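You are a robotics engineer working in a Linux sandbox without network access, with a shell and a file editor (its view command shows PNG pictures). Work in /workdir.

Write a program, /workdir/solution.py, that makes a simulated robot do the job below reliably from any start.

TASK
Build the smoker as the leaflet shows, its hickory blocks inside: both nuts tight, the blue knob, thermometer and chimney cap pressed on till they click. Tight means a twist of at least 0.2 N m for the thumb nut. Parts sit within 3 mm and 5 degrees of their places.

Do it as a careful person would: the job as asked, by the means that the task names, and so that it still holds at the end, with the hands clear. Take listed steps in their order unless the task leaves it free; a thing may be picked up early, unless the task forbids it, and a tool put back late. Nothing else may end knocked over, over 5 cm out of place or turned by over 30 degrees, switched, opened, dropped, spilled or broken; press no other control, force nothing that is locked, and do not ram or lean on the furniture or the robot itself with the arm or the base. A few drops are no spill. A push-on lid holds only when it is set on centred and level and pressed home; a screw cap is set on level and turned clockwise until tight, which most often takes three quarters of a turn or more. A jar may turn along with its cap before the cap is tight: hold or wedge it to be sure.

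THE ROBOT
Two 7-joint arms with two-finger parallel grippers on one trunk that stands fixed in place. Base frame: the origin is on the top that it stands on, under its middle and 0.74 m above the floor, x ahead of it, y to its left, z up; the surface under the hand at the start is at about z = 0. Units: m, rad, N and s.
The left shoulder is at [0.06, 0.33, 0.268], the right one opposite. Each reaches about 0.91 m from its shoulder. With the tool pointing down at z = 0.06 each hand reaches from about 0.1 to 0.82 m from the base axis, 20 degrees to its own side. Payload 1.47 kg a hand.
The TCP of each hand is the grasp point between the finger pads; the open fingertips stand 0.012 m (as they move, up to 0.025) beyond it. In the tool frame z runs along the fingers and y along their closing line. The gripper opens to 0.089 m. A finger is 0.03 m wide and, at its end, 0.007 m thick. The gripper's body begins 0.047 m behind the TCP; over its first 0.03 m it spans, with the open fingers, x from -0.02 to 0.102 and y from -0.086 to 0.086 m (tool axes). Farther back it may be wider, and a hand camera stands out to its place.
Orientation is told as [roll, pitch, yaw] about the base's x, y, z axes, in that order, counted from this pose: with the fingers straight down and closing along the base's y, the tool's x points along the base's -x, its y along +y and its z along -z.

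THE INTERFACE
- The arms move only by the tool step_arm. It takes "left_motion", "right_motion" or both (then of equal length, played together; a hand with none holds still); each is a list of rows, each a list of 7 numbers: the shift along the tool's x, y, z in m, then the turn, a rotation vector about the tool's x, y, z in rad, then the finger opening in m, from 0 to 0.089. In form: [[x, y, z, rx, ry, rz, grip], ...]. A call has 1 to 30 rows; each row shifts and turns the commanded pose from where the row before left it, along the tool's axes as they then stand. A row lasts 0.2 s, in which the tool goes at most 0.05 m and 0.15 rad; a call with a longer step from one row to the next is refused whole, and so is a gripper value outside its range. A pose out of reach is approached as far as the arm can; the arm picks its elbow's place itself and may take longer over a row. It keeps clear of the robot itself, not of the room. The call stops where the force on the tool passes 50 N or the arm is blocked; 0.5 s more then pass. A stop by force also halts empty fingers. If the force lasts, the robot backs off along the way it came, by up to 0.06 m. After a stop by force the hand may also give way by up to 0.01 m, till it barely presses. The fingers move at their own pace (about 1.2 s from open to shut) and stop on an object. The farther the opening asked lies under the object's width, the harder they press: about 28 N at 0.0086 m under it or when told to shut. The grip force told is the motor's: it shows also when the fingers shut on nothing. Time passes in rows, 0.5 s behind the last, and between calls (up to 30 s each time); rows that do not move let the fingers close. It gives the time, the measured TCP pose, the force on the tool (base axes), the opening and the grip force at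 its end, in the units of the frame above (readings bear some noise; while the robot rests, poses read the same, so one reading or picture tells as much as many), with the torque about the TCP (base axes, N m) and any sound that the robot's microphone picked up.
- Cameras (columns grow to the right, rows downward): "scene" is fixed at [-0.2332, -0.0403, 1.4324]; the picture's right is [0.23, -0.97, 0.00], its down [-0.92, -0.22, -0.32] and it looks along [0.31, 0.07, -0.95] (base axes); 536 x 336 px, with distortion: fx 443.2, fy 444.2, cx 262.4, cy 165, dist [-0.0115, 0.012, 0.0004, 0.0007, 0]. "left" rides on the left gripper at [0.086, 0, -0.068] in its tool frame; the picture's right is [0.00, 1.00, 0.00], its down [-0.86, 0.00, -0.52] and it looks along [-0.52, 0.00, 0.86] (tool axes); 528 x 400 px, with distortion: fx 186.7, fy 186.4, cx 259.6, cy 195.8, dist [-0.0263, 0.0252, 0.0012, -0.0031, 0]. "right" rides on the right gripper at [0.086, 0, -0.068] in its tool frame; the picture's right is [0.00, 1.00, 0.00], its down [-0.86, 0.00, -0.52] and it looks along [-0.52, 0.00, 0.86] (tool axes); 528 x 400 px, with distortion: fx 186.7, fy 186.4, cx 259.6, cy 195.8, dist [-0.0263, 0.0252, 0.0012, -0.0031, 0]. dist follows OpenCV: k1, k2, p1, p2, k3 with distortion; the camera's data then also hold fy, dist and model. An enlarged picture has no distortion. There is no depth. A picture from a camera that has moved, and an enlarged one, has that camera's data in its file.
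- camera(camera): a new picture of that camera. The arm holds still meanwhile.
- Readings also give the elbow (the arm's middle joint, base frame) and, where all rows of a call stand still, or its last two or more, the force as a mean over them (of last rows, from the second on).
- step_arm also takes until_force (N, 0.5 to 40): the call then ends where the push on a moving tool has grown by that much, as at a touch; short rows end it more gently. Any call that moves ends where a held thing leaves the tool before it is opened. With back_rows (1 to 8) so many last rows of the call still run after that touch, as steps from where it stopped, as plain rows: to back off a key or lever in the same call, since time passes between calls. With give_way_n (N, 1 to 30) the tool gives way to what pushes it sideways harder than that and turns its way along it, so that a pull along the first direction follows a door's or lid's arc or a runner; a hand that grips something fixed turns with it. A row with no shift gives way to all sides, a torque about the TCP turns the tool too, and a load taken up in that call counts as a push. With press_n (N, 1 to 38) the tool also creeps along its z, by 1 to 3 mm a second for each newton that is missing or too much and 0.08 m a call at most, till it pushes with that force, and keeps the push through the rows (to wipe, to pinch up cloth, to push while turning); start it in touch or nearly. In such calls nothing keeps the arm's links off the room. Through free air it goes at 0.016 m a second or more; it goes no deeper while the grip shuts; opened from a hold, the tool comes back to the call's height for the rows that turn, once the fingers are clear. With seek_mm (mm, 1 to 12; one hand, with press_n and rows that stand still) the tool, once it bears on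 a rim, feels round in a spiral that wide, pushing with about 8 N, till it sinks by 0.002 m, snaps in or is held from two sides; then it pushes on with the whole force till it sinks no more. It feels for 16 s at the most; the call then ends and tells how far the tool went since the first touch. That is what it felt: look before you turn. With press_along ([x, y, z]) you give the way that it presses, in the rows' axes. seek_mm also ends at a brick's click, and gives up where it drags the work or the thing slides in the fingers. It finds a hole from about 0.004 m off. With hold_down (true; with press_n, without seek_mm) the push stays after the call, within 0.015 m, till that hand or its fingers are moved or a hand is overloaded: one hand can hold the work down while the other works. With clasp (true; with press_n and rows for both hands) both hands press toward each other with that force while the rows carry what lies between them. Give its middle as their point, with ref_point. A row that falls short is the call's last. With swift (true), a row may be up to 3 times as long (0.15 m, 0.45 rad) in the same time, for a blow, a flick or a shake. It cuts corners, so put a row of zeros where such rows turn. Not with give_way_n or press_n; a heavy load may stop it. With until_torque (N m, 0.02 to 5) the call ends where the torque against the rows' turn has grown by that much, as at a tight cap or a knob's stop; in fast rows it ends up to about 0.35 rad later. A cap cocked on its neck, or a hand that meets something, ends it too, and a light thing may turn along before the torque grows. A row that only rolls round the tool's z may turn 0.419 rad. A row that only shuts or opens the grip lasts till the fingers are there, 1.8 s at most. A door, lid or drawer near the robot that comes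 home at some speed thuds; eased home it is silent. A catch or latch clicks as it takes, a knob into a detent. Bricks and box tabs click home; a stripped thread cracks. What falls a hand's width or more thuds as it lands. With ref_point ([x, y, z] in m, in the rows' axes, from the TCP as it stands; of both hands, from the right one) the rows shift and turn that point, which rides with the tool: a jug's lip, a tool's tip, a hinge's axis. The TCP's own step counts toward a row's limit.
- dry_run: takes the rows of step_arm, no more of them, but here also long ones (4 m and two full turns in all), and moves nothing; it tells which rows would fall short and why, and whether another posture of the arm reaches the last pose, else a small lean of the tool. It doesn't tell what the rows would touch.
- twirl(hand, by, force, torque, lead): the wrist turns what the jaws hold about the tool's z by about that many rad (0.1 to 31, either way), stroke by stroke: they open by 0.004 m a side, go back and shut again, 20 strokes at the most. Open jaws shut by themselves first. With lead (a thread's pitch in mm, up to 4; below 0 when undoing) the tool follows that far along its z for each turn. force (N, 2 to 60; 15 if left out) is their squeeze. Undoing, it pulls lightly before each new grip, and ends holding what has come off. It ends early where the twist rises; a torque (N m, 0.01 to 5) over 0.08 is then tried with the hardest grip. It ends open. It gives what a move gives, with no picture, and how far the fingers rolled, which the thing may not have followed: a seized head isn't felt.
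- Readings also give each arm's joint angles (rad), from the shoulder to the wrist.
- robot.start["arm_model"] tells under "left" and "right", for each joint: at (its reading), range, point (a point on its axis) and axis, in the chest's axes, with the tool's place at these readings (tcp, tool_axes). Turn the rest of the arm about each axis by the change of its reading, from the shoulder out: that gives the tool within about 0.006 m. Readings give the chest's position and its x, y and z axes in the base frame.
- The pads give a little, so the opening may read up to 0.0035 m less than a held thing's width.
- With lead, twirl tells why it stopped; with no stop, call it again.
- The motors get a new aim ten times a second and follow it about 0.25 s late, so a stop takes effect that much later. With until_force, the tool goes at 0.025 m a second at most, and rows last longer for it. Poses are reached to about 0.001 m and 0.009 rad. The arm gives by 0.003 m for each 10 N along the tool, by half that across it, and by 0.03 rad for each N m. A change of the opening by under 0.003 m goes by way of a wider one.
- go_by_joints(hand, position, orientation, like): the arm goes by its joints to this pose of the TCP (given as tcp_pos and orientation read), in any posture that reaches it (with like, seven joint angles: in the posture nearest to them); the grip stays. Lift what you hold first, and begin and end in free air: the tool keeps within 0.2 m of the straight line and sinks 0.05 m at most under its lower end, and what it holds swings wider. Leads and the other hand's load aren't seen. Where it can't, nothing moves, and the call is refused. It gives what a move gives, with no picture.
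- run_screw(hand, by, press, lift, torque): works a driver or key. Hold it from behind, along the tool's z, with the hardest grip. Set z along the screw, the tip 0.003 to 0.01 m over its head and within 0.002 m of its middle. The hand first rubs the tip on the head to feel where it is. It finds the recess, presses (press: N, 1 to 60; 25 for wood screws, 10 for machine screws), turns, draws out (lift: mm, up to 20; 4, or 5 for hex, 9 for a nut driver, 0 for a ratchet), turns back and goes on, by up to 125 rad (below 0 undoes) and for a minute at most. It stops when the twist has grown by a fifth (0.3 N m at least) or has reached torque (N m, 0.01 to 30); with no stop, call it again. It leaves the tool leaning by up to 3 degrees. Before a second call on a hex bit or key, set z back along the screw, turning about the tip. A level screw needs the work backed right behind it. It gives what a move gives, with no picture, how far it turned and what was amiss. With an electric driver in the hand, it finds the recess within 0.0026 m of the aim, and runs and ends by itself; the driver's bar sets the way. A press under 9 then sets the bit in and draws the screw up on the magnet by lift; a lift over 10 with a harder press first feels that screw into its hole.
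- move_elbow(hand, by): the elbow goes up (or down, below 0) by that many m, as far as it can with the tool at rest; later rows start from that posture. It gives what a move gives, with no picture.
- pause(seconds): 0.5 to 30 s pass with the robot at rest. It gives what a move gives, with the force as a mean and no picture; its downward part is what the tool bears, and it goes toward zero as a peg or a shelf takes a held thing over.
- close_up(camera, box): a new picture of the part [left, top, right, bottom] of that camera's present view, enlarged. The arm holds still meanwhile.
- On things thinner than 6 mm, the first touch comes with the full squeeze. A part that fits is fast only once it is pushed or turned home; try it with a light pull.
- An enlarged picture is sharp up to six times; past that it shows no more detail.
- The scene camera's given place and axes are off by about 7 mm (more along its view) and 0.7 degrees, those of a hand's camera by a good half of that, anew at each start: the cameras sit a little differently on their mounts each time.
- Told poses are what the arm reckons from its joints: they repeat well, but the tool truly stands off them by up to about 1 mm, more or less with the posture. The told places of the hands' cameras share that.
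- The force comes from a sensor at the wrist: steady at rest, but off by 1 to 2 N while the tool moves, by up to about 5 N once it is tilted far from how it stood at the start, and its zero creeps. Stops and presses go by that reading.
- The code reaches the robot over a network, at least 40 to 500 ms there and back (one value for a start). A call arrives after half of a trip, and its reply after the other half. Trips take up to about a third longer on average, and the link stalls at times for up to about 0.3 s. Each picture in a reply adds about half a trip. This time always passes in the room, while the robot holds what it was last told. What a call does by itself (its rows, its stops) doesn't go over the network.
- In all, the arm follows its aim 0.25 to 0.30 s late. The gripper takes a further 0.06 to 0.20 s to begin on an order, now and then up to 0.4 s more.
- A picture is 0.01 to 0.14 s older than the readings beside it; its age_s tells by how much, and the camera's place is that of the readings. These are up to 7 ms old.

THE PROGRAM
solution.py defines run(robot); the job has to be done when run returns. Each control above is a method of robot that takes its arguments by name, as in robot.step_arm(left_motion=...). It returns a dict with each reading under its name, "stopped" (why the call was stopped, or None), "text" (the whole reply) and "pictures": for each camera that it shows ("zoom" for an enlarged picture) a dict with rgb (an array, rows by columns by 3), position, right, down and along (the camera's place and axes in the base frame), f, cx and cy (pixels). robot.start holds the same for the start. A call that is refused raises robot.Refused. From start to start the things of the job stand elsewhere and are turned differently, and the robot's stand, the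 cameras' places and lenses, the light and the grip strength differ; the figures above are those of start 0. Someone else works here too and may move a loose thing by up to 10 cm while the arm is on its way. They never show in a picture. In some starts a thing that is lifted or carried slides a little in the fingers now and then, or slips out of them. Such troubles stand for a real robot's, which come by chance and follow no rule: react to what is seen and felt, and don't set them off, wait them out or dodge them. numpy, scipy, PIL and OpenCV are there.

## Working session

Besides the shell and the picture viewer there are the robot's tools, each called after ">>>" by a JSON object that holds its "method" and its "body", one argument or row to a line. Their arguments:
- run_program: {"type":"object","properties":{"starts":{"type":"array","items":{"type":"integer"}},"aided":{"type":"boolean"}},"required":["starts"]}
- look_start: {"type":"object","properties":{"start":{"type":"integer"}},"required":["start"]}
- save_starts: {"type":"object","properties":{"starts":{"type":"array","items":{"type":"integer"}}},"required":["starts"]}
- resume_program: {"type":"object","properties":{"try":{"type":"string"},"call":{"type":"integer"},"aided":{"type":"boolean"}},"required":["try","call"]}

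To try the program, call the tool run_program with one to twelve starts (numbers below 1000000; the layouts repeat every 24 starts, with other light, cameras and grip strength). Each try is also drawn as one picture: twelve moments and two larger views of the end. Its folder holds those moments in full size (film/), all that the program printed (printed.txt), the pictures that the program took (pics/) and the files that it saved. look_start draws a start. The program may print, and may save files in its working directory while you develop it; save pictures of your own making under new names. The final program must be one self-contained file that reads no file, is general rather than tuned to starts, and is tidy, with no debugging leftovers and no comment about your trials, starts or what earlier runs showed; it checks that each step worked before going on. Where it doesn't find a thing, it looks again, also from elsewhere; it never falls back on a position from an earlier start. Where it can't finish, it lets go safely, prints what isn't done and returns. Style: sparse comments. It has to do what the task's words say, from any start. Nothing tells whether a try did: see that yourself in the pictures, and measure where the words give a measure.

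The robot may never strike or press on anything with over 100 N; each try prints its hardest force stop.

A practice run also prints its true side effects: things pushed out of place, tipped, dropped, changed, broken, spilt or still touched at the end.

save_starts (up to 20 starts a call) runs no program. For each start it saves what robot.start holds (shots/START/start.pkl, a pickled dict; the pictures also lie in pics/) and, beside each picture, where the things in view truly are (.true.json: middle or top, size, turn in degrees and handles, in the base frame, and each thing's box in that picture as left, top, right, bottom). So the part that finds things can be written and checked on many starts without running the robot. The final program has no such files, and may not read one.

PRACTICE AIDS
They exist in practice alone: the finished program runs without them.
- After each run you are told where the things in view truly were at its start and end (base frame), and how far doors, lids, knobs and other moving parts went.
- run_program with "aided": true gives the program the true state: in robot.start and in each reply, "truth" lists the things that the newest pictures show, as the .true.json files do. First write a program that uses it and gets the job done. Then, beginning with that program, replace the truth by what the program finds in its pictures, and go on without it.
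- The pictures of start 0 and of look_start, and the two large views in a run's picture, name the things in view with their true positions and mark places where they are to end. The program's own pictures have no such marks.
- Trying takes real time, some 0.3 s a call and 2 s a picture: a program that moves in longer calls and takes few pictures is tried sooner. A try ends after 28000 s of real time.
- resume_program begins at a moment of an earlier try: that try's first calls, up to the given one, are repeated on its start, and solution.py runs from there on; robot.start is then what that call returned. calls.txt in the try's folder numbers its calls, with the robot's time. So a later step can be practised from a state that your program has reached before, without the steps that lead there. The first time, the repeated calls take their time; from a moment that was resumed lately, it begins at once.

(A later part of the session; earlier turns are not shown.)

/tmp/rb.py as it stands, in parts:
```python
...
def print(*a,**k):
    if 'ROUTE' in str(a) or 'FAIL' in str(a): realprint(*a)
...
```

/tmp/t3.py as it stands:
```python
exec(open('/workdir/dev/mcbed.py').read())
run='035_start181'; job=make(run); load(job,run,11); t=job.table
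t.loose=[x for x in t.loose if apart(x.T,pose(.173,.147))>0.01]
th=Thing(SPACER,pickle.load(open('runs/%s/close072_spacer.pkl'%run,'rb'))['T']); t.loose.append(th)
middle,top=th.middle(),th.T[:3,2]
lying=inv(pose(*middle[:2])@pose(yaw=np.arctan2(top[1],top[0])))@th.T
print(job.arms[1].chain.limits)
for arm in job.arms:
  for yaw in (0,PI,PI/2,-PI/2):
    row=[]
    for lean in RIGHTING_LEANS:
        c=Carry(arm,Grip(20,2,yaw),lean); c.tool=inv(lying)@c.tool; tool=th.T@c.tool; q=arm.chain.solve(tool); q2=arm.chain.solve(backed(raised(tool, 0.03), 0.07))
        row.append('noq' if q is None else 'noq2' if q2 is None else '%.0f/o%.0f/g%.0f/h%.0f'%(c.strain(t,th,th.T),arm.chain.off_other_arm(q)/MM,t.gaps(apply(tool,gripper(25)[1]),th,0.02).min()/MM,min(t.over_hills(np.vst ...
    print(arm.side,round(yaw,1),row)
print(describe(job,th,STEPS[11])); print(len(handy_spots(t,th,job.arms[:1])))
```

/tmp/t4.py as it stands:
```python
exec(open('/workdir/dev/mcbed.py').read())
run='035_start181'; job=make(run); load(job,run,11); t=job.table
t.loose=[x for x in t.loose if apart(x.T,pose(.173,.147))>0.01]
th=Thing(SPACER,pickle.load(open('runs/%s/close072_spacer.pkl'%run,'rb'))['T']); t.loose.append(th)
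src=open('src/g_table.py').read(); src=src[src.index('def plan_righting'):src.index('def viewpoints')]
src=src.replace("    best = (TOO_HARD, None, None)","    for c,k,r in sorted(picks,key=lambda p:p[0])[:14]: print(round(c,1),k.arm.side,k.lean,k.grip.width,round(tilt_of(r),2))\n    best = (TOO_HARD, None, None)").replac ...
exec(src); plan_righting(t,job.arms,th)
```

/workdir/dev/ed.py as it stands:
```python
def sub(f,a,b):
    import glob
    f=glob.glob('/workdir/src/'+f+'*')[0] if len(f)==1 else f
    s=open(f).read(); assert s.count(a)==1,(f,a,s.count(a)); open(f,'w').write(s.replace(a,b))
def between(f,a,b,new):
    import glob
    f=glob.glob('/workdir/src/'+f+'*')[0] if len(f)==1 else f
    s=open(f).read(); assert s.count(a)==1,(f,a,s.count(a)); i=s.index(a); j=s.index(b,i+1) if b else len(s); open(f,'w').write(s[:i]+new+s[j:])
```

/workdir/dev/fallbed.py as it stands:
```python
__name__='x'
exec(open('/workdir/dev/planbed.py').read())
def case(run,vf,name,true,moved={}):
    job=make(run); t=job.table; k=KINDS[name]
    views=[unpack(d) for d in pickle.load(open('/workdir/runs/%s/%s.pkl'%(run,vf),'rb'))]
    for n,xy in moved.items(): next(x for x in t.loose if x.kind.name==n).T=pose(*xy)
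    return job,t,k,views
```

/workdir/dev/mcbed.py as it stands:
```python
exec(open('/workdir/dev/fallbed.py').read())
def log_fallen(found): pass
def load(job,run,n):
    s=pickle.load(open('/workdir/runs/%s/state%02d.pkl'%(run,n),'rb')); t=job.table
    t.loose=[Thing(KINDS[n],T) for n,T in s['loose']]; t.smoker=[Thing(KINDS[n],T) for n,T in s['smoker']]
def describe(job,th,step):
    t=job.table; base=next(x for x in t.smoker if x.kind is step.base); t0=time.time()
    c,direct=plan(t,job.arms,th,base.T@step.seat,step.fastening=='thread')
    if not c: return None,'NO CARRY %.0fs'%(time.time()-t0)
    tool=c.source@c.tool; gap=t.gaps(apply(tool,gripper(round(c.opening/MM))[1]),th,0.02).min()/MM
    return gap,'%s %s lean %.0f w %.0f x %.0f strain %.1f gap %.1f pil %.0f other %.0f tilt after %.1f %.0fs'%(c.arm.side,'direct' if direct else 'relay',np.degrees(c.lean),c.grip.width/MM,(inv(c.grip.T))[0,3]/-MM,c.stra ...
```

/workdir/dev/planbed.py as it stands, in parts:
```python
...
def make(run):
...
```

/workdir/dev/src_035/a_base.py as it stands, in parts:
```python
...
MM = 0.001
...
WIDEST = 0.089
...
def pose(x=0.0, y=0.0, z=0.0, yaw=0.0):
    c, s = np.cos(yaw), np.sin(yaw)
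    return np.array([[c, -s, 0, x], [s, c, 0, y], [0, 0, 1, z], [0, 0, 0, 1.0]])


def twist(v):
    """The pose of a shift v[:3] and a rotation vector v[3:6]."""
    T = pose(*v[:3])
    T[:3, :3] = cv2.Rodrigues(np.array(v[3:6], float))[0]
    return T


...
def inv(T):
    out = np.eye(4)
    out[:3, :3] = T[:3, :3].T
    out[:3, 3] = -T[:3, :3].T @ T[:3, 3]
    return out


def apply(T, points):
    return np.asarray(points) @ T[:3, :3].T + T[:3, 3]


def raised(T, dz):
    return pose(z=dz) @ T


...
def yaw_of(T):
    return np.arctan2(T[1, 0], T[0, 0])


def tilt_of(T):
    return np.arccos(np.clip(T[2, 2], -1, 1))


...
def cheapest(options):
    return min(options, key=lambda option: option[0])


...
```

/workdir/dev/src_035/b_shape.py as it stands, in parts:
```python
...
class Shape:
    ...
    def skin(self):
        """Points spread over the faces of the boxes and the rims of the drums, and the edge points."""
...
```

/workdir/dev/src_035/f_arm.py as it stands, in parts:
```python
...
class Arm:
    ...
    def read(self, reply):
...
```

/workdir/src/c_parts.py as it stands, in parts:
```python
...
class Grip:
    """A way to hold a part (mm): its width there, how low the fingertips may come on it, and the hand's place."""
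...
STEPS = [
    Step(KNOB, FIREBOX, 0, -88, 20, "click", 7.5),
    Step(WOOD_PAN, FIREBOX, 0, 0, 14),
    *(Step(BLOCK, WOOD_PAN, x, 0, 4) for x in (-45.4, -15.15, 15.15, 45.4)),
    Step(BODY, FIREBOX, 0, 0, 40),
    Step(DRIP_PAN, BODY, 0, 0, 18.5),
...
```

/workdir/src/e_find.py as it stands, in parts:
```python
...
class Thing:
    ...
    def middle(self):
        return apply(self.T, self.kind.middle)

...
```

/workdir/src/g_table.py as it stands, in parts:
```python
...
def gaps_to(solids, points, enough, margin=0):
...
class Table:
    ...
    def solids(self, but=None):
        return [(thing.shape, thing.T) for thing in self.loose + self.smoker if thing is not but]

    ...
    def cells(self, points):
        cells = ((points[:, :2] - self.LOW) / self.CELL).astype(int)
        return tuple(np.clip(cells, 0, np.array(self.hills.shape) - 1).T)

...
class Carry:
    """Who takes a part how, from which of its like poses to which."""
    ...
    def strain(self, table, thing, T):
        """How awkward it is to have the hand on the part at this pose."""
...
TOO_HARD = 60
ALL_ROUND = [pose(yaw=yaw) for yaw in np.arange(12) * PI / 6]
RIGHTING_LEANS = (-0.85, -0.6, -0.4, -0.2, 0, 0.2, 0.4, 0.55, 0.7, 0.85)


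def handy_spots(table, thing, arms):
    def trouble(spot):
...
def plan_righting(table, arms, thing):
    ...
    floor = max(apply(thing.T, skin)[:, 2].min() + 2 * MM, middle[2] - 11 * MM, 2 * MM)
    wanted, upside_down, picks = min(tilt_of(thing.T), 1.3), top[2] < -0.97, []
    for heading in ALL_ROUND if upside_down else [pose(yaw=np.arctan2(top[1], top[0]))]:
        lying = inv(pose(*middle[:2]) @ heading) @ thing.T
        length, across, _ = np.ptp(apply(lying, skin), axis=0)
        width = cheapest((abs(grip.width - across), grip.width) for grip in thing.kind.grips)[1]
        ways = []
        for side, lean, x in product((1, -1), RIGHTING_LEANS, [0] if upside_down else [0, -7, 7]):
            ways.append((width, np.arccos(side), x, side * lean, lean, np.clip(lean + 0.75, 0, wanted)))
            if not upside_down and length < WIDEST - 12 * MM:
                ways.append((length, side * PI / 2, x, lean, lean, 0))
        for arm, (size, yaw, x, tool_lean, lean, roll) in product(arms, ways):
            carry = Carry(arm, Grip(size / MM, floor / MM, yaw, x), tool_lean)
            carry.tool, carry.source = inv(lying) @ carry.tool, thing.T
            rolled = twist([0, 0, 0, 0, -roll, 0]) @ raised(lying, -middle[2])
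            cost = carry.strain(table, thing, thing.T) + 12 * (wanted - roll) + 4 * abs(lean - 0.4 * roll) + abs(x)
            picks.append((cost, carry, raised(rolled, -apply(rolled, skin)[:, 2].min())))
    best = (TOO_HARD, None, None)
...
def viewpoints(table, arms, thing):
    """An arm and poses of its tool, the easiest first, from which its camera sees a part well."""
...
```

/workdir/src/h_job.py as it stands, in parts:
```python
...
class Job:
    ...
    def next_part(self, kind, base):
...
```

```bash
cd /workdir && cat > /tmp/e3.py <<'E'
exec(open('dev/ed.py').read())
sub('g','''            ways.append((width, np.arccos(side), x, side * lean, lean, np.clip(lean + 0.75, 0, wanted)))
''','''            roll = np.clip(lean + (CAMERA_DOWN if side > 0 else CAMERA_UP), 0, wanted)
            ways.append((width, np.arccos(side), x, side * lean, lean, roll))
''')
sub('g','''RIGHTING_LEANS = (-0.85, -0.6, -0.4, -0.2, 0, 0.2, 0.4, 0.55, 0.7, 0.85)
''','''RIGHTING_LEANS = (-0.85, -0.6, -0.4, -0.2, 0, 0.2, 0.4, 0.55, 0.7, 0.85)
# How far the hand may lean as it sets a part down, with its camera on the low or on the high side.
CAMERA_DOWN, CAMERA_UP = 0.58, 0.75
''')
E
python3 /tmp/e3.py; python3 /tmp/t4.py | head -20; cat > dev/mc.py <<'E'
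exec(open('/workdir/dev/mcbed.py').read())
rng=np.random.default_rng(int(sys.argv[1]))
for run in sys.argv[2:]:
  job=make(run); t=job.table
  for it in range(14):
    st=rng.choice([0,3,11,12,14,15,16,17,18]); step=STEPS[st]; k=step.kind
    try: load(job,run,st)
    except FileNotFoundError: continue
    old=job.next_part(k,t.smoker[0]); t.loose.remove(old)
    rests=[r for r in k.rests() if r[2,2]>-0.9]; rest=rests[rng.integers(len(rests))]
    for _ in range(20000):
        c=t.smoker[0].T[:2,3] if it%3 else old.T[:2,3]
        T=pose(*(c+rng.uniform(-.14,.14,2)*(1 if it%3 else 0.4)),0,rng.uniform(0,6.28))@rest
        g=gaps_to(t.solids()+t.fixtures,apply(T,k.shape.skin()),0.05).min()
        if 0<g<(0.008 if it%3 else 1) and t.inland[t.cells(T[None,:3,3])]>0.01: break
    th=Thing(k,T); t.loose.append(th)
    gap,text=describe(job,th,step)
    print('!!' if gap is None or gap<0 else '  ',run,st,k.name,'tilt %.1f'%tilt_of(T),(th.middle()[:2]/MM).round().tolist(),'rel',(apply(inv(t.smoker[0].T),th.middle())[:2]/MM).round().tolist(),'axis %.0f'%np.degrees(np.arctan2(*(inv(t.smoker[0].T)@T)[1::-1,2])),'g %.1f'%(g/MM),text,flush=True)
E
export OMP_NUM_THREADS=1 OPENBLAS_NUM_THREADS=1; ls -d runs/035_*; (timeout 500 python3 dev/mc.py 1 035_start170 035_start173 035_start175 > /tmp/m1.txt 2>&1 &  timeout 500 python3 dev/mc.py 2 035_start177 035_start178 035_start179 > /tmp/m2.txt 2>&1; wait); cat /tmp/m1.txt /tmp/m2.txt | cut -c1-170
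```

```text
10.0 left 0.2 0.018000000000000002 0.8
11.2 right 0 0.018000000000000002 1.0
15.2 left 0.2 0.018000000000000002 0.8
17.2 right 0 0.020540676583571484 1.58
17.4 right 0 0.020540676583571484 1.58
17.6 right 0.2 0.020540676583571484 1.58
17.8 right -0.2 0.020540676583571484 1.58
18.0 left -0.6 0.020540676583571484 1.58
18.0 right 0 0.018000000000000002 1.0
18.0 right -0.4 0.020540676583571484 1.58
18.0 left -0.4 0.020540676583571484 1.58
18.1 left 0.55 0.020540676583571484 1.58
18.2 left -0.2 0.020540676583571484 1.58
18.3 left 0.4 0.020540676583571484 1.58
9.950666171452362 [0.39 0.12] 10.068078497431816
runs/035_start168
runs/035_start170
runs/035_start173
runs/035_start175
runs/035_start176
runs/035_start177
runs/035_start178
runs/035_start179
runs/035_start181
runs/035_start184
runs/035_start185
runs/035_start187
   035_start170 14 nut tilt 1.6 [503.0, 110.0] rel [-13.0, 204.0] axis -17 g 50.0 left relay lean -32 w 26 x -0 strain 0.1 gap 20.0 pil 346 other 341 tilt after 0.3 2s
   035_start170 11 spacer tilt 0.0 [369.0, 4.0] rel [97.0, 73.0] axis 0 g 2.9 left direct lean -20 w 18 x -0 strain 2.2 gap 3.9 pil 281 other 292 tilt after 0.0 15s
   035_start170 0 knob tilt 1.6 [399.0, 209.0] rel [-107.0, 99.0] axis 171 g 2.7 right relay lean -11 w 20 x -0 strain 9.3 gap 0.9 pil 157 other 145 tilt after 1.6 2s
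   035_start170 15 nut tilt 0.0 [-47.0, 238.0] rel [-125.0, -349.0] axis 0 g 48.6 left relay lean 20 w 26 x -0 strain 8.3 gap 4.5 pil 14 other 413 tilt after 0.0 8s
   035_start170 12 spacer tilt 1.6 [294.0, 213.0] rel [-110.0, -8.0] axis 153 g 7.3 left relay lean -32 w 18 x -7 strain 3.2 gap 2.2 pil 113 other 483 tilt after 0.3 2s
!! 035_start170 15 nut tilt 1.6 [227.0, 178.0] rel [-73.0, -73.0] axis 78 g 1.0 right relay lean -11 w 26 x -7 strain 37.6 gap -2.1 pil 40 other 16 tilt after 1.2 3s
   035_start170 17 pipe tilt 1.6 [416.0, 189.0] rel [-86.0, 118.0] axis -111 g 23.8 left relay lean -11 w 29 x -0 strain 0.0 gap 16.2 pil 283 other 439 tilt after 1.3 2s
   035_start170 16 thermometer tilt 0.0 [277.0, -6.0] rel [111.0, -21.0] axis 0 g 1.3 right direct lean -20 w 38 x -0 strain 2.5 gap 3.5 pil 161 other 273 tilt after 0.0 
   035_start170 16 thermometer tilt 1.0 [395.0, 227.0] rel [-124.0, 95.0] axis 9 g 3.0 left relay lean 0 w 34 x -0 strain 3.5 gap 2.0 pil 227 other 456 tilt after 1.0 2s
   035_start170 0 knob tilt 0.0 [211.0, -153.0] rel [258.0, -82.0] axis 0 g 50.0 left direct lean 0 w 26 x -0 strain 0.4 gap 20.0 pil 91 other 57 tilt after 0.0 3s
   035_start170 0 knob tilt 0.0 [202.0, 71.0] rel [34.0, -96.0] axis 0 g 1.1 left direct lean -20 w 26 x -7 strain 3.5 gap 1.8 pil 90 other 184 tilt after 0.0 17s
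   035_start170 12 spacer tilt 0.0 [196.0, 71.0] rel [34.0, -102.0] axis 0 g 5.2 left direct lean -20 w 18 x -8 strain 6.7 gap 1.2 pil 48 other 188 tilt after 0.0 27s
   035_start170 14 nut tilt 1.6 [443.0, 103.0] rel [-4.0, 144.0] axis -25 g 50.0 left relay lean -11 w 26 x -0 strain 2.8 gap 5.9 pil 296 other 367 tilt after 0.6 2s
   035_start170 0 knob tilt 1.6 [184.0, 140.0] rel [-35.0, -115.0] axis -137 g 7.3 right relay lean -11 w 26 x -0 strain 1.7 gap 10.5 pil 28 other 17 tilt after 0.6 1s
   035_start173 3 block tilt 0.0 [298.0, 201.0] rel [-182.0, -20.0] axis 0 g 43.6 right direct lean 0 w 44 x -0 strain 0.1 gap 20.0 pil 89 other 96 tilt after 0.0 0s
   035_start173 0 knob tilt 1.6 [192.0, -62.0] rel [81.0, -125.0] axis 50 g 7.3 left relay lean -32 w 26 x -0 strain 2.6 gap 3.3 pil 128 other 115 tilt after 0.3 2s
   035_start173 16 thermometer tilt 1.6 [404.0, 112.0] rel [-93.0, 86.0] axis 64 g 7.9 left relay lean -23 w 38 x -7 strain 3.3 gap 2.0 pil 313 other 390 tilt after 0.4 2
   035_start173 3 block tilt 1.6 [229.0, 140.0] rel [-121.0, -89.0] axis 178 g 23.7 right relay lean -32 w 24 x -0 strain 1.5 gap 13.9 pil 81 other 21 tilt after 0.3 2s
!! 035_start173 12 spacer tilt 1.6 [396.0, -45.0] rel [62.0, 78.0] axis -31 g 2.1 NO CARRY 3s
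   035_start173 11 spacer tilt 1.6 [240.0, -75.0] rel [94.0, -78.0] axis -30 g 1.6 left relay lean -23 w 18 x -7 strain 3.7 gap 1.8 pil 90 other 64 tilt after 0.4 2s
   035_start173 12 spacer tilt 0.0 [254.0, 204.0] rel [-186.0, -65.0] axis 0 g 50.0 right direct lean 0 w 18 x -0 strain 0.4 gap 20.0 pil 84 other 56 tilt after 0.0 3s
   035_start173 12 spacer tilt 1.6 [448.0, 91.0] rel [-75.0, 129.0] axis -104 g 6.1 right relay lean -11 w 20 x -0 strain 3.2 gap 2.3 pil 305 other 256 tilt after 1.6 2s
   035_start173 15 nut tilt 1.6 [329.0, 125.0] rel [-109.0, 10.0] axis -96 g 4.8 right relay lean -23 w 15 x -7 strain 0.8 gap 7.3 pil 186 other 123 tilt after 1.6 3s
   035_start173 15 nut tilt 0.0 [435.0, 159.0] rel [-144.0, 116.0] axis 0 g 50.0 left direct lean 0 w 26 x -0 strain 0.0 gap 15.9 pil 301 other 426 tilt after 0.0 1s
   035_start173 3 block tilt 0.0 [382.0, -85.0] rel [103.0, 64.0] axis 0 g 0.9 left direct lean 0 w 44 x -0 strain 0.0 gap 11.1 pil 254 other 230 tilt after 0.0 0s
   035_start173 16 thermometer tilt 1.6 [238.0, -72.0] rel [91.0, -80.0] axis 26 g 1.3 left relay lean -23 w 21 x -0 strain 1.6 gap 5.3 pil 112 other 83 tilt after 1.6 2s
   035_start173 11 spacer tilt 0.0 [230.0, -204.0] rel [223.0, -88.0] axis 0 g 50.0 left direct lean 0 w 18 x -0 strain 1.0 gap 20.0 pil 67 other 36 tilt after 0.0 3s
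   035_start173 16 thermometer tilt 1.0 [201.0, 61.0] rel [-42.0, -117.0] axis 133 g 6.3 right relay lean -23 w 34 x -0 strain 0.4 gap 9.3 pil 94 other 66 tilt after 1.0 
   035_start175 11 spacer tilt 1.6 [471.0, 178.0] rel [-54.0, 161.0] axis -28 g 10.1 left relay lean -23 w 18 x -0 strain 1.2 gap 7.2 pil 286 other 403 tilt after 0.4 2s
   035_start175 12 spacer tilt 1.6 [384.0, 28.0] rel [95.0, 73.0] axis 72 g 1.7 left relay lean -32 w 18 x -7 strain 2.1 gap 4.1 pil 314 other 351 tilt after 0.3 2s
   035_start175 15 nut tilt 0.0 [310.0, 12.0] rel [113.0, 0.0] axis 0 g 8.0 left relay lean -20 w 26 x -0 strain 2.0 gap 4.4 pil 194 other 206 tilt after 0.0 16s
   035_start175 0 knob tilt 1.6 [182.0, -45.0] rel [169.0, -128.0] axis 107 g 13.0 left relay lean 49 w 26 x -0 strain 3.1 gap 2.8 pil 113 other 170 tilt after 0.3 1s
   035_start175 11 spacer tilt 1.6 [274.0, 17.0] rel [107.0, -36.0] axis -171 g 5.7 left relay lean -23 w 18 x -7 strain 1.6 gap 5.1 pil 161 other 180 tilt after 1.4 3s
!! 035_start175 18 cap tilt 2.7 [396.0, 50.0] rel [74.0, 86.0] axis -54 g 2.0 left relay lean 49 w 42 x 7 strain 26.1 gap -1.0 pil 295 other 376 tilt after 2.7 3s
   035_start175 17 pipe tilt 1.6 [445.0, 232.0] rel [-108.0, 136.0] axis -65 g 3.8 right relay lean 0 w 29 x -7 strain 3.0 gap 2.6 pil 269 other 201 tilt after 1.1 2s
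!! 035_start175 18 cap tilt 2.7 [394.0, 78.0] rel [46.0, 84.0] axis 123 g 4.1 left relay lean 49 w 42 x 7 strain 26.2 gap -1.0 pil 280 other 395 tilt after 1.4 3s
   035_start175 11 spacer tilt 0.0 [237.0, 209.0] rel [-84.0, -74.0] axis 0 g 2.1 right direct lean -20 w 18 x -8 strain 12.4 gap 2.1 pil 42 other -6 tilt after 0.0 21s
   035_start175 12 spacer tilt 1.6 [574.0, 423.0] rel [-301.0, 263.0] axis -27 g 50.0 left relay lean 0 w 18 x -0 strain 1.5 gap 20.0 pil 370 other 507 tilt after 0.8 1s
   035_start175 14 nut tilt 0.0 [393.0, 92.0] rel [31.0, 82.0] axis 0 g 5.9 left relay lean -20 w 26 x -0 strain 3.4 gap 1.9 pil 291 other 390 tilt after 0.0 17s
   035_start175 15 nut tilt 0.0 [336.0, 233.0] rel [-109.0, 24.0] axis 0 g 5.8 left relay lean -20 w 26 x -0 strain 2.4 gap 3.6 pil 141 other 472 tilt after 0.0 14s
   035_start175 11 spacer tilt 0.0 [474.0, 188.0] rel [-64.0, 164.0] axis 0 g 2.3 left direct lean -10 w 18 x -0 strain 3.2 gap 2.4 pil 289 other 435 tilt after 0.0 6s
   035_start175 12 spacer tilt 0.0 [173.0, 106.0] rel [19.0, -138.0] axis 0 g 7.5 right direct lean 0 w 18 x -0 strain 3.8 gap 1.9 pil 87 other 76 tilt after 0.0 5s
   035_start177 17 pipe tilt 0.0 [471.0, 411.0] rel [-167.0, 157.0] axis 0 g 50.0 left direct lean 0 w 29 x -0 strain 0.0 gap 20.0 pil 307 other 496 tilt after 0.0 1s
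!! 035_start177 12 spacer tilt 1.6 [393.0, 190.0] rel [50.0, 77.0] axis -27 g 1.9 NO CARRY 3s
   035_start177 11 spacer tilt 0.0 [390.0, 215.0] rel [26.0, 75.0] axis 0 g 3.0 left direct lean -20 w 18 x -8 strain 2.3 gap 3.7 pil 251 other 458 tilt after 0.0 25s
   035_start177 18 cap tilt 0.0 [459.0, 279.0] rel [-37.0, 144.0] axis 0 g 50.0 left direct lean 0 w 42 x -0 strain 0.0 gap 20.0 pil 294 other 480 tilt after 0.0 1s
   035_start177 0 knob tilt 0.0 [239.0, 293.0] rel [-52.0, -77.0] axis 0 g 1.7 right direct lean 0 w 26 x -7 strain 10.4 gap 1.7 pil 0 other 1 tilt after 0.0 17s
   035_start177 0 knob tilt 0.0 [258.0, 360.0] rel [-119.0, -58.0] axis 0 g 7.6 left direct lean 10 w 26 x -0 strain 5.3 gap 1.8 pil 55 other 485 tilt after 0.0 9s
   035_start177 0 knob tilt 0.0 [544.0, -64.0] rel [302.0, 231.0] axis 0 g 50.0 left direct lean 10 w 26 x -0 strain 0.0 gap 20.0 pil 404 other 335 tilt after 0.0 3s
   035_start177 14 nut tilt 0.0 [395.0, 216.0] rel [26.0, 82.0] axis 0 g 6.0 left relay lean -20 w 26 x -0 strain 3.4 gap 2.0 pil 239 other 463 tilt after 0.0 19s
   035_start177 12 spacer tilt 1.6 [382.0, 347.0] rel [-107.0, 66.0] axis 41 g 5.1 left relay lean -23 w 20 x -7 strain 1.7 gap 4.9 pil 205 other 497 tilt after 1.6 2s
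   035_start177 11 spacer tilt 0.0 [138.0, 430.0] rel [-188.0, -179.0] axis 0 g 50.0 left direct lean -20 w 18 x -0 strain 1.6 gap 20.0 pil 34 other 421 tilt after 0.0 7s
   035_start177 16 thermometer tilt 0.0 [221.0, 204.0] rel [40.0, -93.0] axis 0 g 1.0 left direct lean 50 w 38 x 5 strain 6.9 gap 1.3 pil 57 other 256 tilt after 0.0 22s
   035_start177 3 block tilt 0.0 [405.0, 229.0] rel [11.0, 91.0] axis 0 g 4.7 left relay lean 0 w 24 x -0 strain 0.3 gap 9.0 pil 234 other 458 tilt after 0.0 5s
   035_start177 14 nut tilt 0.0 [204.0, 406.0] rel [-164.0, -110.0] axis 0 g 50.0 left relay lean -20 w 26 x -0 strain 0.6 gap 19.3 pil 67 other 470 tilt after 0.0 5s
   035_start177 18 cap tilt 0.7 [224.0, 188.0] rel [57.0, -88.0] axis 21 g 4.3 right relay lean -11 w 37 x -0 strain 6.1 gap 1.4 pil 71 other 28 tilt after 0.7 2s
   035_start178 18 cap tilt 2.7 [517.0, 370.0] rel [-348.0, 138.0] axis 93 g 50.0 left relay lean -32 w 42 x -0 strain 1.1 gap 20.0 pil 350 other 497 tilt after 1.4 1s
   035_start178 12 spacer tilt 0.0 [337.0, 166.0] rel [-106.0, 19.0] axis 0 g 6.7 right direct lean -20 w 18 x -8 strain 0.6 gap 7.8 pil 169 other 131 tilt after 0.0 20s
   035_start178 14 nut tilt 0.0 [192.0, 15.0] rel [78.0, -83.0] axis 0 g 7.2 right relay lean -20 w 26 x -0 strain 2.2 gap 4.1 pil 32 other 131 tilt after 0.0 15s
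   035_start178 18 cap tilt 1.2 [491.0, 317.0] rel [-291.0, 127.0] axis -64 g 50.0 right relay lean -32 w 42 x -0 strain 0.4 gap 20.0 pil 212 other 140 tilt after 0.0 1s
!! 035_start178 12 spacer tilt 1.6 [388.0, 73.0] rel [-29.0, 92.0] axis 150 g 4.3 right relay lean 49 w 20 x -7 strain 25.9 gap -1.0 pil 293 other 272 tilt after 1.6 2s
   035_start178 3 block tilt 1.6 [337.0, 176.0] rel [-115.0, 15.0] axis -97 g 1.7 right relay lean 0 w 26 x -0 strain 1.5 gap 5.4 pil 167 other 142 tilt after 1.6 1s
   035_start178 0 knob tilt 1.6 [279.0, -265.0] rel [327.0, 72.0] axis -174 g 27.3 right relay lean -32 w 26 x -0 strain 0.0 gap 11.8 pil 89 other 378 tilt after 0.3 1s
   035_start178 12 spacer tilt 0.0 [333.0, -45.0] rel [99.0, 69.0] axis 0 g 1.9 left direct lean -20 w 18 x -0 strain 1.8 gap 4.6 pil 233 other 202 tilt after 0.0 11s
   035_start178 18 cap tilt 2.7 [200.0, 141.0] rel [-44.0, -108.0] axis -47 g 2.2 right relay lean -11 w 40 x -7 strain 5.0 gap 1.9 pil 28 other 20 tilt after 2.7 2s
   035_start178 17 pipe tilt 1.6 [451.0, 132.0] rel [-102.0, 137.0] axis 32 g 50.0 left relay lean -32 w 29 x -0 strain 0.0 gap 20.0 pil 309 other 357 tilt after 0.3 2s
!! 035_start178 14 nut tilt 1.6 [357.0, 8.0] rel [43.0, 78.0] axis -54 g 1.7 NO CARRY 3s
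   035_start178 18 cap tilt 0.7 [344.0, 181.0] rel [-120.0, 20.0] axis -65 g 7.2 right relay lean -23 w 37 x -0 strain 3.0 gap 2.6 pil 160 other 92 tilt after 0.7 2s
   035_start178 11 spacer tilt 1.6 [434.0, -7.0] rel [37.0, 156.0] axis 94 g 50.0 right relay lean 40 w 18 x -0 strain 0.3 gap 20.0 pil 363 other 349 tilt after 0.3 2s
   035_start178 16 thermometer tilt 1.6 [194.0, -8.0] rel [100.0, -77.0] axis 15 g 3.9 left relay lean -11 w 21 x -0 strain 3.1 gap 2.7 pil 32 other 161 tilt after 1.6 2s
   035_start179 18 cap tilt 2.7 [408.0, 281.0] rel [-134.0, 86.0] axis -175 g 31.5 left relay lean -32 w 42 x -0 strain 0.1 gap 20.0 pil 198 other 491 tilt after 1.4 2s
   035_start179 17 pipe tilt 0.0 [374.0, 34.0] rel [112.0, 56.0] axis 0 g 4.4 left direct lean -10 w 29 x -0 strain 0.4 gap 8.8 pil 259 other 287 tilt after 0.0 5s
   035_start179 17 pipe tilt 1.6 [237.0, 267.0] rel [-119.0, -84.0] axis -121 g 5.0 left relay lean 49 w 57 x 7 strain 4.5 gap 2.2 pil 46 other 489 tilt after 1.6 1s
   035_start179 15 nut tilt 1.6 [112.0, 443.0] rel [-293.0, -214.0] axis -118 g 47.2 left relay lean -23 w 15 x -0 strain 19.7 gap 20.0 pil 34 other 426 tilt after 1.6 1s
   035_start179 0 knob tilt 0.0 [400.0, 195.0] rel [-50.0, 79.0] axis 0 g 4.1 right direct lean 0 w 26 x -7 strain 1.0 gap 6.9 pil 255 other 189 tilt after 0.0 10s
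   035_start179 17 pipe tilt 0.0 [247.0, 258.0] rel [-110.0, -75.0] axis 0 g 4.8 right direct lean -10 w 29 x -0 strain 3.9 gap 4.2 pil 49 other 15 tilt after 0.0 6s
   035_start179 16 thermometer tilt 1.6 [146.0, -230.0] rel [379.0, -172.0] axis -24 g 50.0 right relay lean -23 w 38 x -0 strain 1.2 gap 20.0 pil 34 other 338 tilt after
   035_start179 17 pipe tilt 1.6 [224.0, 89.0] rel [59.0, -96.0] axis 48 g 3.2 right relay lean 34 w 29 x 7 strain 12.3 gap 0.7 pil 120 other 20 tilt after 1.5 2s
   035_start179 3 block tilt 0.0 [225.0, 61.0] rel [87.0, -93.0] axis 0 g 6.6 left direct lean 0 w 44 x -0 strain 3.3 gap 2.2 pil 111 other 249 tilt after 0.0 2s
   035_start179 16 thermometer tilt 1.0 [163.0, -217.0] rel [366.0, -156.0] axis -120 g 50.0 right relay lean 49 w 38 x -0 strain 7.1 gap 12.2 pil 4 other 309 tilt after 
   035_start179 16 thermometer tilt 1.0 [265.0, 34.0] rel [115.0, -55.0] axis 85 g 5.7 left relay lean -11 w 34 x -0 strain 4.1 gap 1.5 pil 151 other 212 tilt after 1.0 2
!! 035_start179 12 spacer tilt 1.6 [244.0, 184.0] rel [-36.0, -77.0] axis 150 g 2.3 NO CARRY 2s
   035_start179 18 cap tilt 0.7 [411.0, 276.0] rel [-129.0, 89.0] axis 29 g 25.0 left relay lean 23 w 42 x -0 strain 0.7 gap 8.1 pil 208 other 482 tilt after 0.4 2s
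   035_start179 14 nut tilt 1.6 [399.0, 50.0] rel [95.0, 81.0] axis 179 g 5.4 left relay lean -23 w 15 x -0 strain 3.1 gap 2.4 pil 315 other 375 tilt after 1.6 2s
```

```bash
cd /workdir && cat > /tmp/e4.py <<'E'
exec(open('dev/ed.py').read())
between('g','def plan_righting(','def viewpoints(','''def righting_ways(thing):
    """Ways to take a tipped part: the cost, the grip on it as it lies, the hand's lean, and its pose once rolled."""
    skin, middle, top = thing.shape.skin(), thing.middle(), thing.T[:3, 2]
    floor = max(apply(thing.T, skin)[:, 2].min() + 2 * MM, middle[2] - 11 * MM, 2 * MM)
    wanted = min(tilt_of(thing.T), 1.3)
    for turn in ALL_ROUND:
        lying = inv(pose(*middle[:2], 0, np.arctan2(top[1], top[0])) @ turn) @ thing.T
        width, rolls = np.ptp(apply(lying, skin)[:, 1]), turn is ALL_ROUND[0] or top[2] < -0.97
        if rolls:
            width = cheapest((abs(grip.width - width), grip.width) for grip in thing.kind.grips)[1]
        for side, lean, x in product((1, -1) if rolls else (1,), RIGHTING_LEANS, (0, -7, 7)):
            roll = rolls * np.clip(lean + (CAMERA_DOWN if side > 0 else CAMERA_UP), 0, wanted)
            grip = Grip(width / MM, floor / MM, np.arccos(side), x)
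            grip.T = inv(lying) @ grip.T
            rolled = twist([0, 0, 0, 0, -roll, 0]) @ raised(lying, -middle[2])
            cost = 12 * (wanted - roll) + 4 * abs(lean - 0.4 * roll) + abs(x) + 8 * abs(np.sin(2 * yaw_of(turn)))
            if width < WIDEST - 10 * MM:
                yield cost, grip, side * lean, raised(rolled, -apply(rolled, skin)[:, 2].min())


def plan_righting(table, arms, thing):
    """A carry that takes a tipped part with the hand leaning one way, and sets it down leaning the other way.

    Where there is no room for that, the carry only brings the part to a free spot.
    """
    best, spots = (TOO_HARD, None, None), {arm: handy_spots(table, thing, [arm])[:40:4] for arm in arms}
    for (cost, grip, lean, rolled), arm in product(sorted(righting_ways(thing), key=lambda way: way[0]), arms):
        carry = Carry(arm, grip, lean)
        cost += carry.strain(table, thing, thing.T) if cost < best[0] else 0
        for spot in spots[arm]:
            if cost + 1 < best[0]:
                places = (pose(*spot) @ turn @ rolled for turn in ALL_ROUND)
                best = cheapest([best, *((cost + carry.strain(table, thing, T), carry, T) for T in places)])
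    _, carry, target = best
    if carry:
        carry.source, carry.target = thing.T, target
    return carry


''')
E
python3 /tmp/e4.py; sed -i "s/rests=\[r for r in k.rests() if r\[2,2\]>-0.9\]/rests=k.rests()[1:]/; s/x %.0f strain/x %.0f strain/" dev/mc.py
python3 - <<'E'
s=open('/workdir/dev/mcbed.py').read()
s=s.replace("(inv(c.grip.T))[0,3]/-MM","apply(inv(c.grip.T),th.kind.middle)[0]/-MM")
open('/workdir/dev/mcbed.py','w').write(s)
E
export OMP_NUM_THREADS=1 OPENBLAS_NUM_THREADS=1; python3 /tmp/t3.py | tail -2; (timeout 500 python3 dev/mc.py 1 035_start170 035_start173 > /tmp/m1.txt 2>&1 &  timeout 500 python3 dev/mc.py 2 035_start177 035_start178 > /tmp/m2.txt 2>&1; wait); cat /tmp/m1.txt /tmp/m2.txt | sed 's/035_start//' | cut -c1-170
```

```text
(np.float64(4.632691387407568), 'left relay lean 11 w 18 x -0 strain 3.3 gap 4.6 pil 42 other 316 tilt after 0.8 1s')
346
   170 14 nut tilt 3.1 [503.0, 110.0] rel [-13.0, 204.0] axis -17 g 50.0 right relay lean -32 w 26 x 0 strain 0.2 gap 20.0 pil 346 other 287 tilt after 1.8 0s
   170 11 spacer tilt 1.6 [433.0, 232.0] rel [-132.0, 132.0] axis -98 g 0.5 left relay lean -11 w 20 x -7 strain 2.1 gap 4.3 pil 233 other 476 tilt after 1.6 3s
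   170 11 spacer tilt 1.6 [369.0, 4.0] rel [97.0, 73.0] axis -64 g 3.2 right relay lean -23 w 27 x 0 strain 1.6 gap 5.3 pil 281 other 339 tilt after 1.6 4s
   170 0 knob tilt 3.1 [258.0, -142.0] rel [246.0, -35.0] axis -70 g 50.0 right relay lean -32 w 26 x 0 strain 0.4 gap 11.7 pil 124 other 423 tilt after 1.8 0s
   170 12 spacer tilt 1.6 [375.0, 22.0] rel [79.0, 77.0] axis -60 g 0.8 right relay lean -23 w 26 x -7 strain 1.8 gap 4.8 pil 318 other 321 tilt after 1.6 8s
   170 3 block tilt 1.6 [276.0, -5.0] rel [111.0, -20.0] axis -131 g 3.0 right relay lean 0 w 35 x -7 strain 1.2 gap 6.8 pil 159 other 229 tilt after 1.6 4s
   170 0 knob tilt 3.1 [251.0, -90.0] rel [195.0, -43.0] axis 156 g 30.4 right relay lean -32 w 26 x 0 strain 0.1 gap 12.0 pil 81 other 225 tilt after 1.8 0s
   170 12 spacer tilt 1.6 [431.0, 180.0] rel [-80.0, 130.0] axis -74 g 3.8 right relay lean -11 w 20 x 0 strain 8.0 gap 1.0 pil 263 other 237 tilt after 1.6 3s
   170 16 thermometer tilt 3.1 [218.0, 1.0] rel [104.0, -79.0] axis -177 g 3.0 right relay lean -23 w 38 x 0 strain 3.6 gap 1.8 pil 38 other 169 tilt after 2.0 1s
   170 11 spacer tilt 1.6 [335.0, 280.0] rel [-177.0, 32.0] axis 146 g 0.9 right relay lean 0 w 27 x 7 strain 1.5 gap 6.5 pil 165 other 90 tilt after 1.6 4s
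   170 17 pipe tilt 3.1 [191.0, 64.0] rel [40.0, -107.0] axis 34 g 5.2 right relay lean -32 w 29 x -0 strain 0.8 gap 7.3 pil 24 other 145 tilt after 1.8 0s
!! 170 11 spacer tilt 1.6 [428.0, 174.0] rel [-74.0, 128.0] axis 123 g 5.6 right relay lean -11 w 20 x -0 strain 20.4 gap -0.4 pil 274 other 245 tilt after 1.6 6s
   170 18 cap tilt 0.7 [357.0, 266.0] rel [-163.0, 57.0] axis -44 g 50.0 right relay lean 0 w 42 x 0 strain 0.0 gap 13.4 pil 161 other 120 tilt after 0.2 0s
   170 14 nut tilt 1.6 [221.0, 9.0] rel [96.0, -75.0] axis -29 g 3.1 left relay lean -32 w 26 x -7 strain 2.8 gap 3.0 pil 102 other 107 tilt after 0.3 1s
   173 12 spacer tilt 1.6 [254.0, 204.0] rel [-186.0, -65.0] axis 130 g 50.0 left relay lean -32 w 18 x -0 strain 0.0 gap 20.0 pil 88 other 469 tilt after 0.3 0s
   173 3 block tilt 1.6 [448.0, 92.0] rel [-74.0, 130.0] axis -105 g 2.8 right relay lean 0 w 26 x -0 strain 2.7 gap 3.0 pil 306 other 272 tilt after 1.6 1s
   173 14 nut tilt 3.1 [306.0, 126.0] rel [-110.0, -13.0] axis 151 g 5.9 left relay lean 49 w 26 x -0 strain 2.9 gap 3.1 pil 171 other 379 tilt after 1.8 3s
   173 16 thermometer tilt 1.0 [162.0, -270.0] rel [290.0, -156.0] axis -42 g 34.5 right relay lean -23 w 38 x -0 strain 1.6 gap 18.1 pil 19 other 396 tilt after 0.8 0s
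   173 11 spacer tilt 1.6 [400.0, 67.0] rel [-49.0, 82.0] axis 152 g 6.5 right relay lean -23 w 27 x 0 strain 5.1 gap 2.4 pil 304 other 308 tilt after 1.6 5s
   173 18 cap tilt 0.7 [278.0, -96.0] rel [116.0, -39.0] axis 134 g 4.4 right relay lean -23 w 40 x 0 strain 3.3 gap 2.3 pil 119 other 321 tilt after 0.7 4s
   173 17 pipe tilt 1.6 [477.0, 37.0] rel [-20.0, 159.0] axis -110 g 50.0 right relay lean 11 w 29 x 0 strain 0.1 gap 13.5 pil 383 other 297 tilt after 0.9 0s
!! 173 11 spacer tilt 1.6 [399.0, 19.0] rel [-1.0, 81.0] axis 81 g 7.0 right relay lean -23 w 18 x 0 strain 21.0 gap -0.5 pil 330 other 342 tilt after 0.4 3s
   173 14 nut tilt 3.1 [432.0, 88.0] rel [-72.0, 114.0] axis 64 g 5.4 left relay lean 49 w 26 x 7 strain 1.1 gap 7.1 pil 288 other 425 tilt after 1.8 6s
   173 0 knob tilt 1.6 [332.0, -302.0] rel [321.0, 15.0] axis 128 g 29.3 left relay lean 40 w 26 x 0 strain 0.2 gap 20.0 pil 158 other 119 tilt after 0.3 0s
   173 17 pipe tilt 3.1 [402.0, -29.0] rel [46.0, 85.0] axis 123 g 4.8 right relay lean -32 w 29 x 0 strain 2.5 gap 3.4 pil 331 other 377 tilt after 1.8 3s
   173 3 block tilt 1.6 [303.0, -91.0] rel [109.0, -15.0] axis -164 g 3.3 right relay lean 0 w 24 x 7 strain 3.9 gap 4.7 pil 194 other 318 tilt after 0.8 1s
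   173 0 knob tilt 3.1 [364.0, -366.0] rel [384.0, 46.0] axis -136 g 50.0 right relay lean -32 w 26 x 0 strain 0.1 gap 13.8 pil 121 other 485 tilt after 1.8 0s
   173 15 nut tilt 3.1 [377.0, 121.0] rel [-105.0, 58.0] axis 98 g 1.1 left relay lean -32 w 26 x 0 strain 2.5 gap 3.4 pil 228 other 447 tilt after 1.8 4s
   177 17 pipe tilt 1.6 [471.0, 411.0] rel [-167.0, 157.0] axis 33 g 50.0 left relay lean 40 w 29 x -0 strain 0.3 gap 20.0 pil 276 other 483 tilt after 0.4 0s
   177 12 spacer tilt 1.6 [393.0, 190.0] rel [50.0, 77.0] axis -27 g 1.9 right relay lean -23 w 27 x -7 strain 2.1 gap 4.2 pil 253 other 248 tilt after 1.6 7s
   177 15 nut tilt 1.6 [366.0, 131.0] rel [109.0, 55.0] axis 38 g 5.7 right relay lean 49 w 26 x 7 strain 9.7 gap 0.8 pil 270 other 234 tilt after 0.3 1s
   177 14 nut tilt 3.1 [274.0, 400.0] rel [-158.0, -40.0] axis -54 g 50.0 left relay lean -32 w 26 x -0 strain 0.0 gap 20.0 pil 120 other 501 tilt after 1.8 0s
   177 3 block tilt 1.6 [235.0, 129.0] rel [113.0, -78.0] axis 104 g 7.8 right relay lean 0 w 44 x 0 strain 0.9 gap 7.2 pil 124 other 91 tilt after 0.8 1s
   177 15 nut tilt 3.1 [229.0, 173.0] rel [69.0, -82.0] axis 168 g 6.3 right relay lean -23 w 26 x -7 strain 9.4 gap 5.8 pil 38 other -3 tilt after 2.0 7s
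   177 16 thermometer tilt 1.6 [105.0, -2.0] rel [245.0, -209.0] axis -20 g 50.0 right relay lean 0 w 21 x 0 strain 0.2 gap 20.0 pil 27 other 160 tilt after 1.6 0s
   177 17 pipe tilt 3.1 [220.0, 204.0] rel [40.0, -93.0] axis 32 g 5.4 left relay lean 49 w 29 x 7 strain 2.4 gap 4.9 pil 48 other 292 tilt after 1.8 3s
   177 11 spacer tilt 1.6 [247.0, 146.0] rel [96.0, -68.0] axis 65 g 0.3 right relay lean 49 w 27 x 0 strain 4.2 gap 1.5 pil 112 other 94 tilt after 1.6 5s
   177 17 pipe tilt 1.6 [530.0, 371.0] rel [-127.0, 216.0] axis 100 g 50.0 left relay lean 11 w 29 x -0 strain 3.6 gap 20.0 pil 356 other 494 tilt after 1.1 0s
   177 14 nut tilt 1.6 [376.0, 131.0] rel [110.0, 64.0] axis 167 g 7.3 right relay lean -23 w 26 x -7 strain 2.6 gap 3.5 pil 232 other 210 tilt after 1.4 3s
   177 18 cap tilt 0.7 [402.0, 200.0] rel [43.0, 89.0] axis 133 g 6.9 left relay lean -23 w 40 x -0 strain 3.0 gap 2.5 pil 244 other 463 tilt after 0.7 4s
   177 12 spacer tilt 1.6 [68.0, 148.0] rel [95.0, -247.0] axis -54 g 50.0 left relay lean 11 w 18 x -0 strain 2.0 gap 20.0 pil 54 other 283 tilt after 0.8 0s
   177 11 spacer tilt 1.6 [278.0, 350.0] rel [-109.0, -38.0] axis 118 g 6.5 left relay lean -23 w 27 x 0 strain 3.8 gap 2.2 pil 71 other 478 tilt after 1.6 3s
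   178 3 block tilt 1.6 [462.0, 86.0] rel [-59.0, 159.0] axis 34 g 19.3 right relay lean -32 w 24 x 0 strain 0.6 gap 8.1 pil 345 other 348 tilt after 0.3 0s
   178 17 pipe tilt 3.1 [193.0, 15.0] rel [79.0, -82.0] axis 147 g 1.1 right relay lean -23 w 29 x -0 strain 3.6 gap 1.7 pil 34 other 128 tilt after 2.0 4s
   178 18 cap tilt 2.7 [224.0, -24.0] rel [109.0, -41.0] axis -22 g 1.1 left relay lean 49 w 42 x 7 strain 4.6 gap 2.4 pil 104 other 28 tilt after 1.4 1s
   178 17 pipe tilt 1.6 [392.0, 173.0] rel [-126.0, 69.0] axis 3 g 7.2 right relay lean -11 w 29 x -0 strain 2.5 gap 3.4 pil 216 other 175 tilt after 1.3 1s
   178 14 nut tilt 3.1 [219.0, -23.0] rel [108.0, -48.0] axis -136 g 4.1 left relay lean -32 w 26 x -7 strain 2.8 gap 2.8 pil 100 other 77 tilt after 1.8 7s
   178 14 nut tilt 1.6 [345.0, -41.0] rel [94.0, 79.0] axis -152 g 3.1 right relay lean -23 w 26 x -7 strain 3.2 gap 2.4 pil 241 other 347 tilt after 1.4 4s
   178 3 block tilt 1.6 [479.0, 21.0] rel [-0.0, 192.0] axis 124 g 0.0 right relay lean 0 w 26 x -0 strain 0.3 gap 10.9 pil 365 other 332 tilt after 1.6 1s
   178 15 nut tilt 1.6 [230.0, 156.0] rel [-68.0, -82.0] axis 148 g 4.0 right relay lean -23 w 24 x -0 strain 5.7 gap 2.3 pil 52 other 13 tilt after 1.6 4s
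!! 178 0 knob tilt 1.6 [339.0, -48.0] rel [101.0, 74.0] axis -138 g 4.7 right relay lean -23 w 29 x -7 strain 22.9 gap -0.7 pil 271 other 344 tilt after 1.6 5s
   178 11 spacer tilt 1.6 [447.0, -37.0] rel [63.0, 176.0] axis -109 g 50.0 right relay lean 23 w 18 x -0 strain 2.0 gap 5.0 pil 334 other 293 tilt after 0.6 0s
   178 12 spacer tilt 1.6 [410.0, 43.0] rel [-5.0, 121.0] axis -158 g 6.7 right relay lean 34 w 18 x 0 strain 2.2 gap 4.3 pil 296 other 291 tilt after 1.4 2s
   178 17 pipe tilt 1.6 [380.0, 19.0] rel [26.0, 97.0] axis 119 g 2.1 right relay lean -32 w 29 x 0 strain 0.7 gap 7.6 pil 309 other 323 tilt after 0.3 0s
   178 11 spacer tilt 1.6 [477.0, -32.0] rel [50.0, 203.0] axis 172 g 50.0 right relay lean -32 w 18 x 0 strain 0.0 gap 20.0 pil 368 other 318 tilt after 0.3 0s
   178 16 thermometer tilt 1.0 [384.0, 65.0] rel [-17.0, 89.0] axis -34 g 5.3 right relay lean -23 w 37 x 0 strain 0.5 gap 8.4 pil 306 other 306 tilt after 1.0 4s
```

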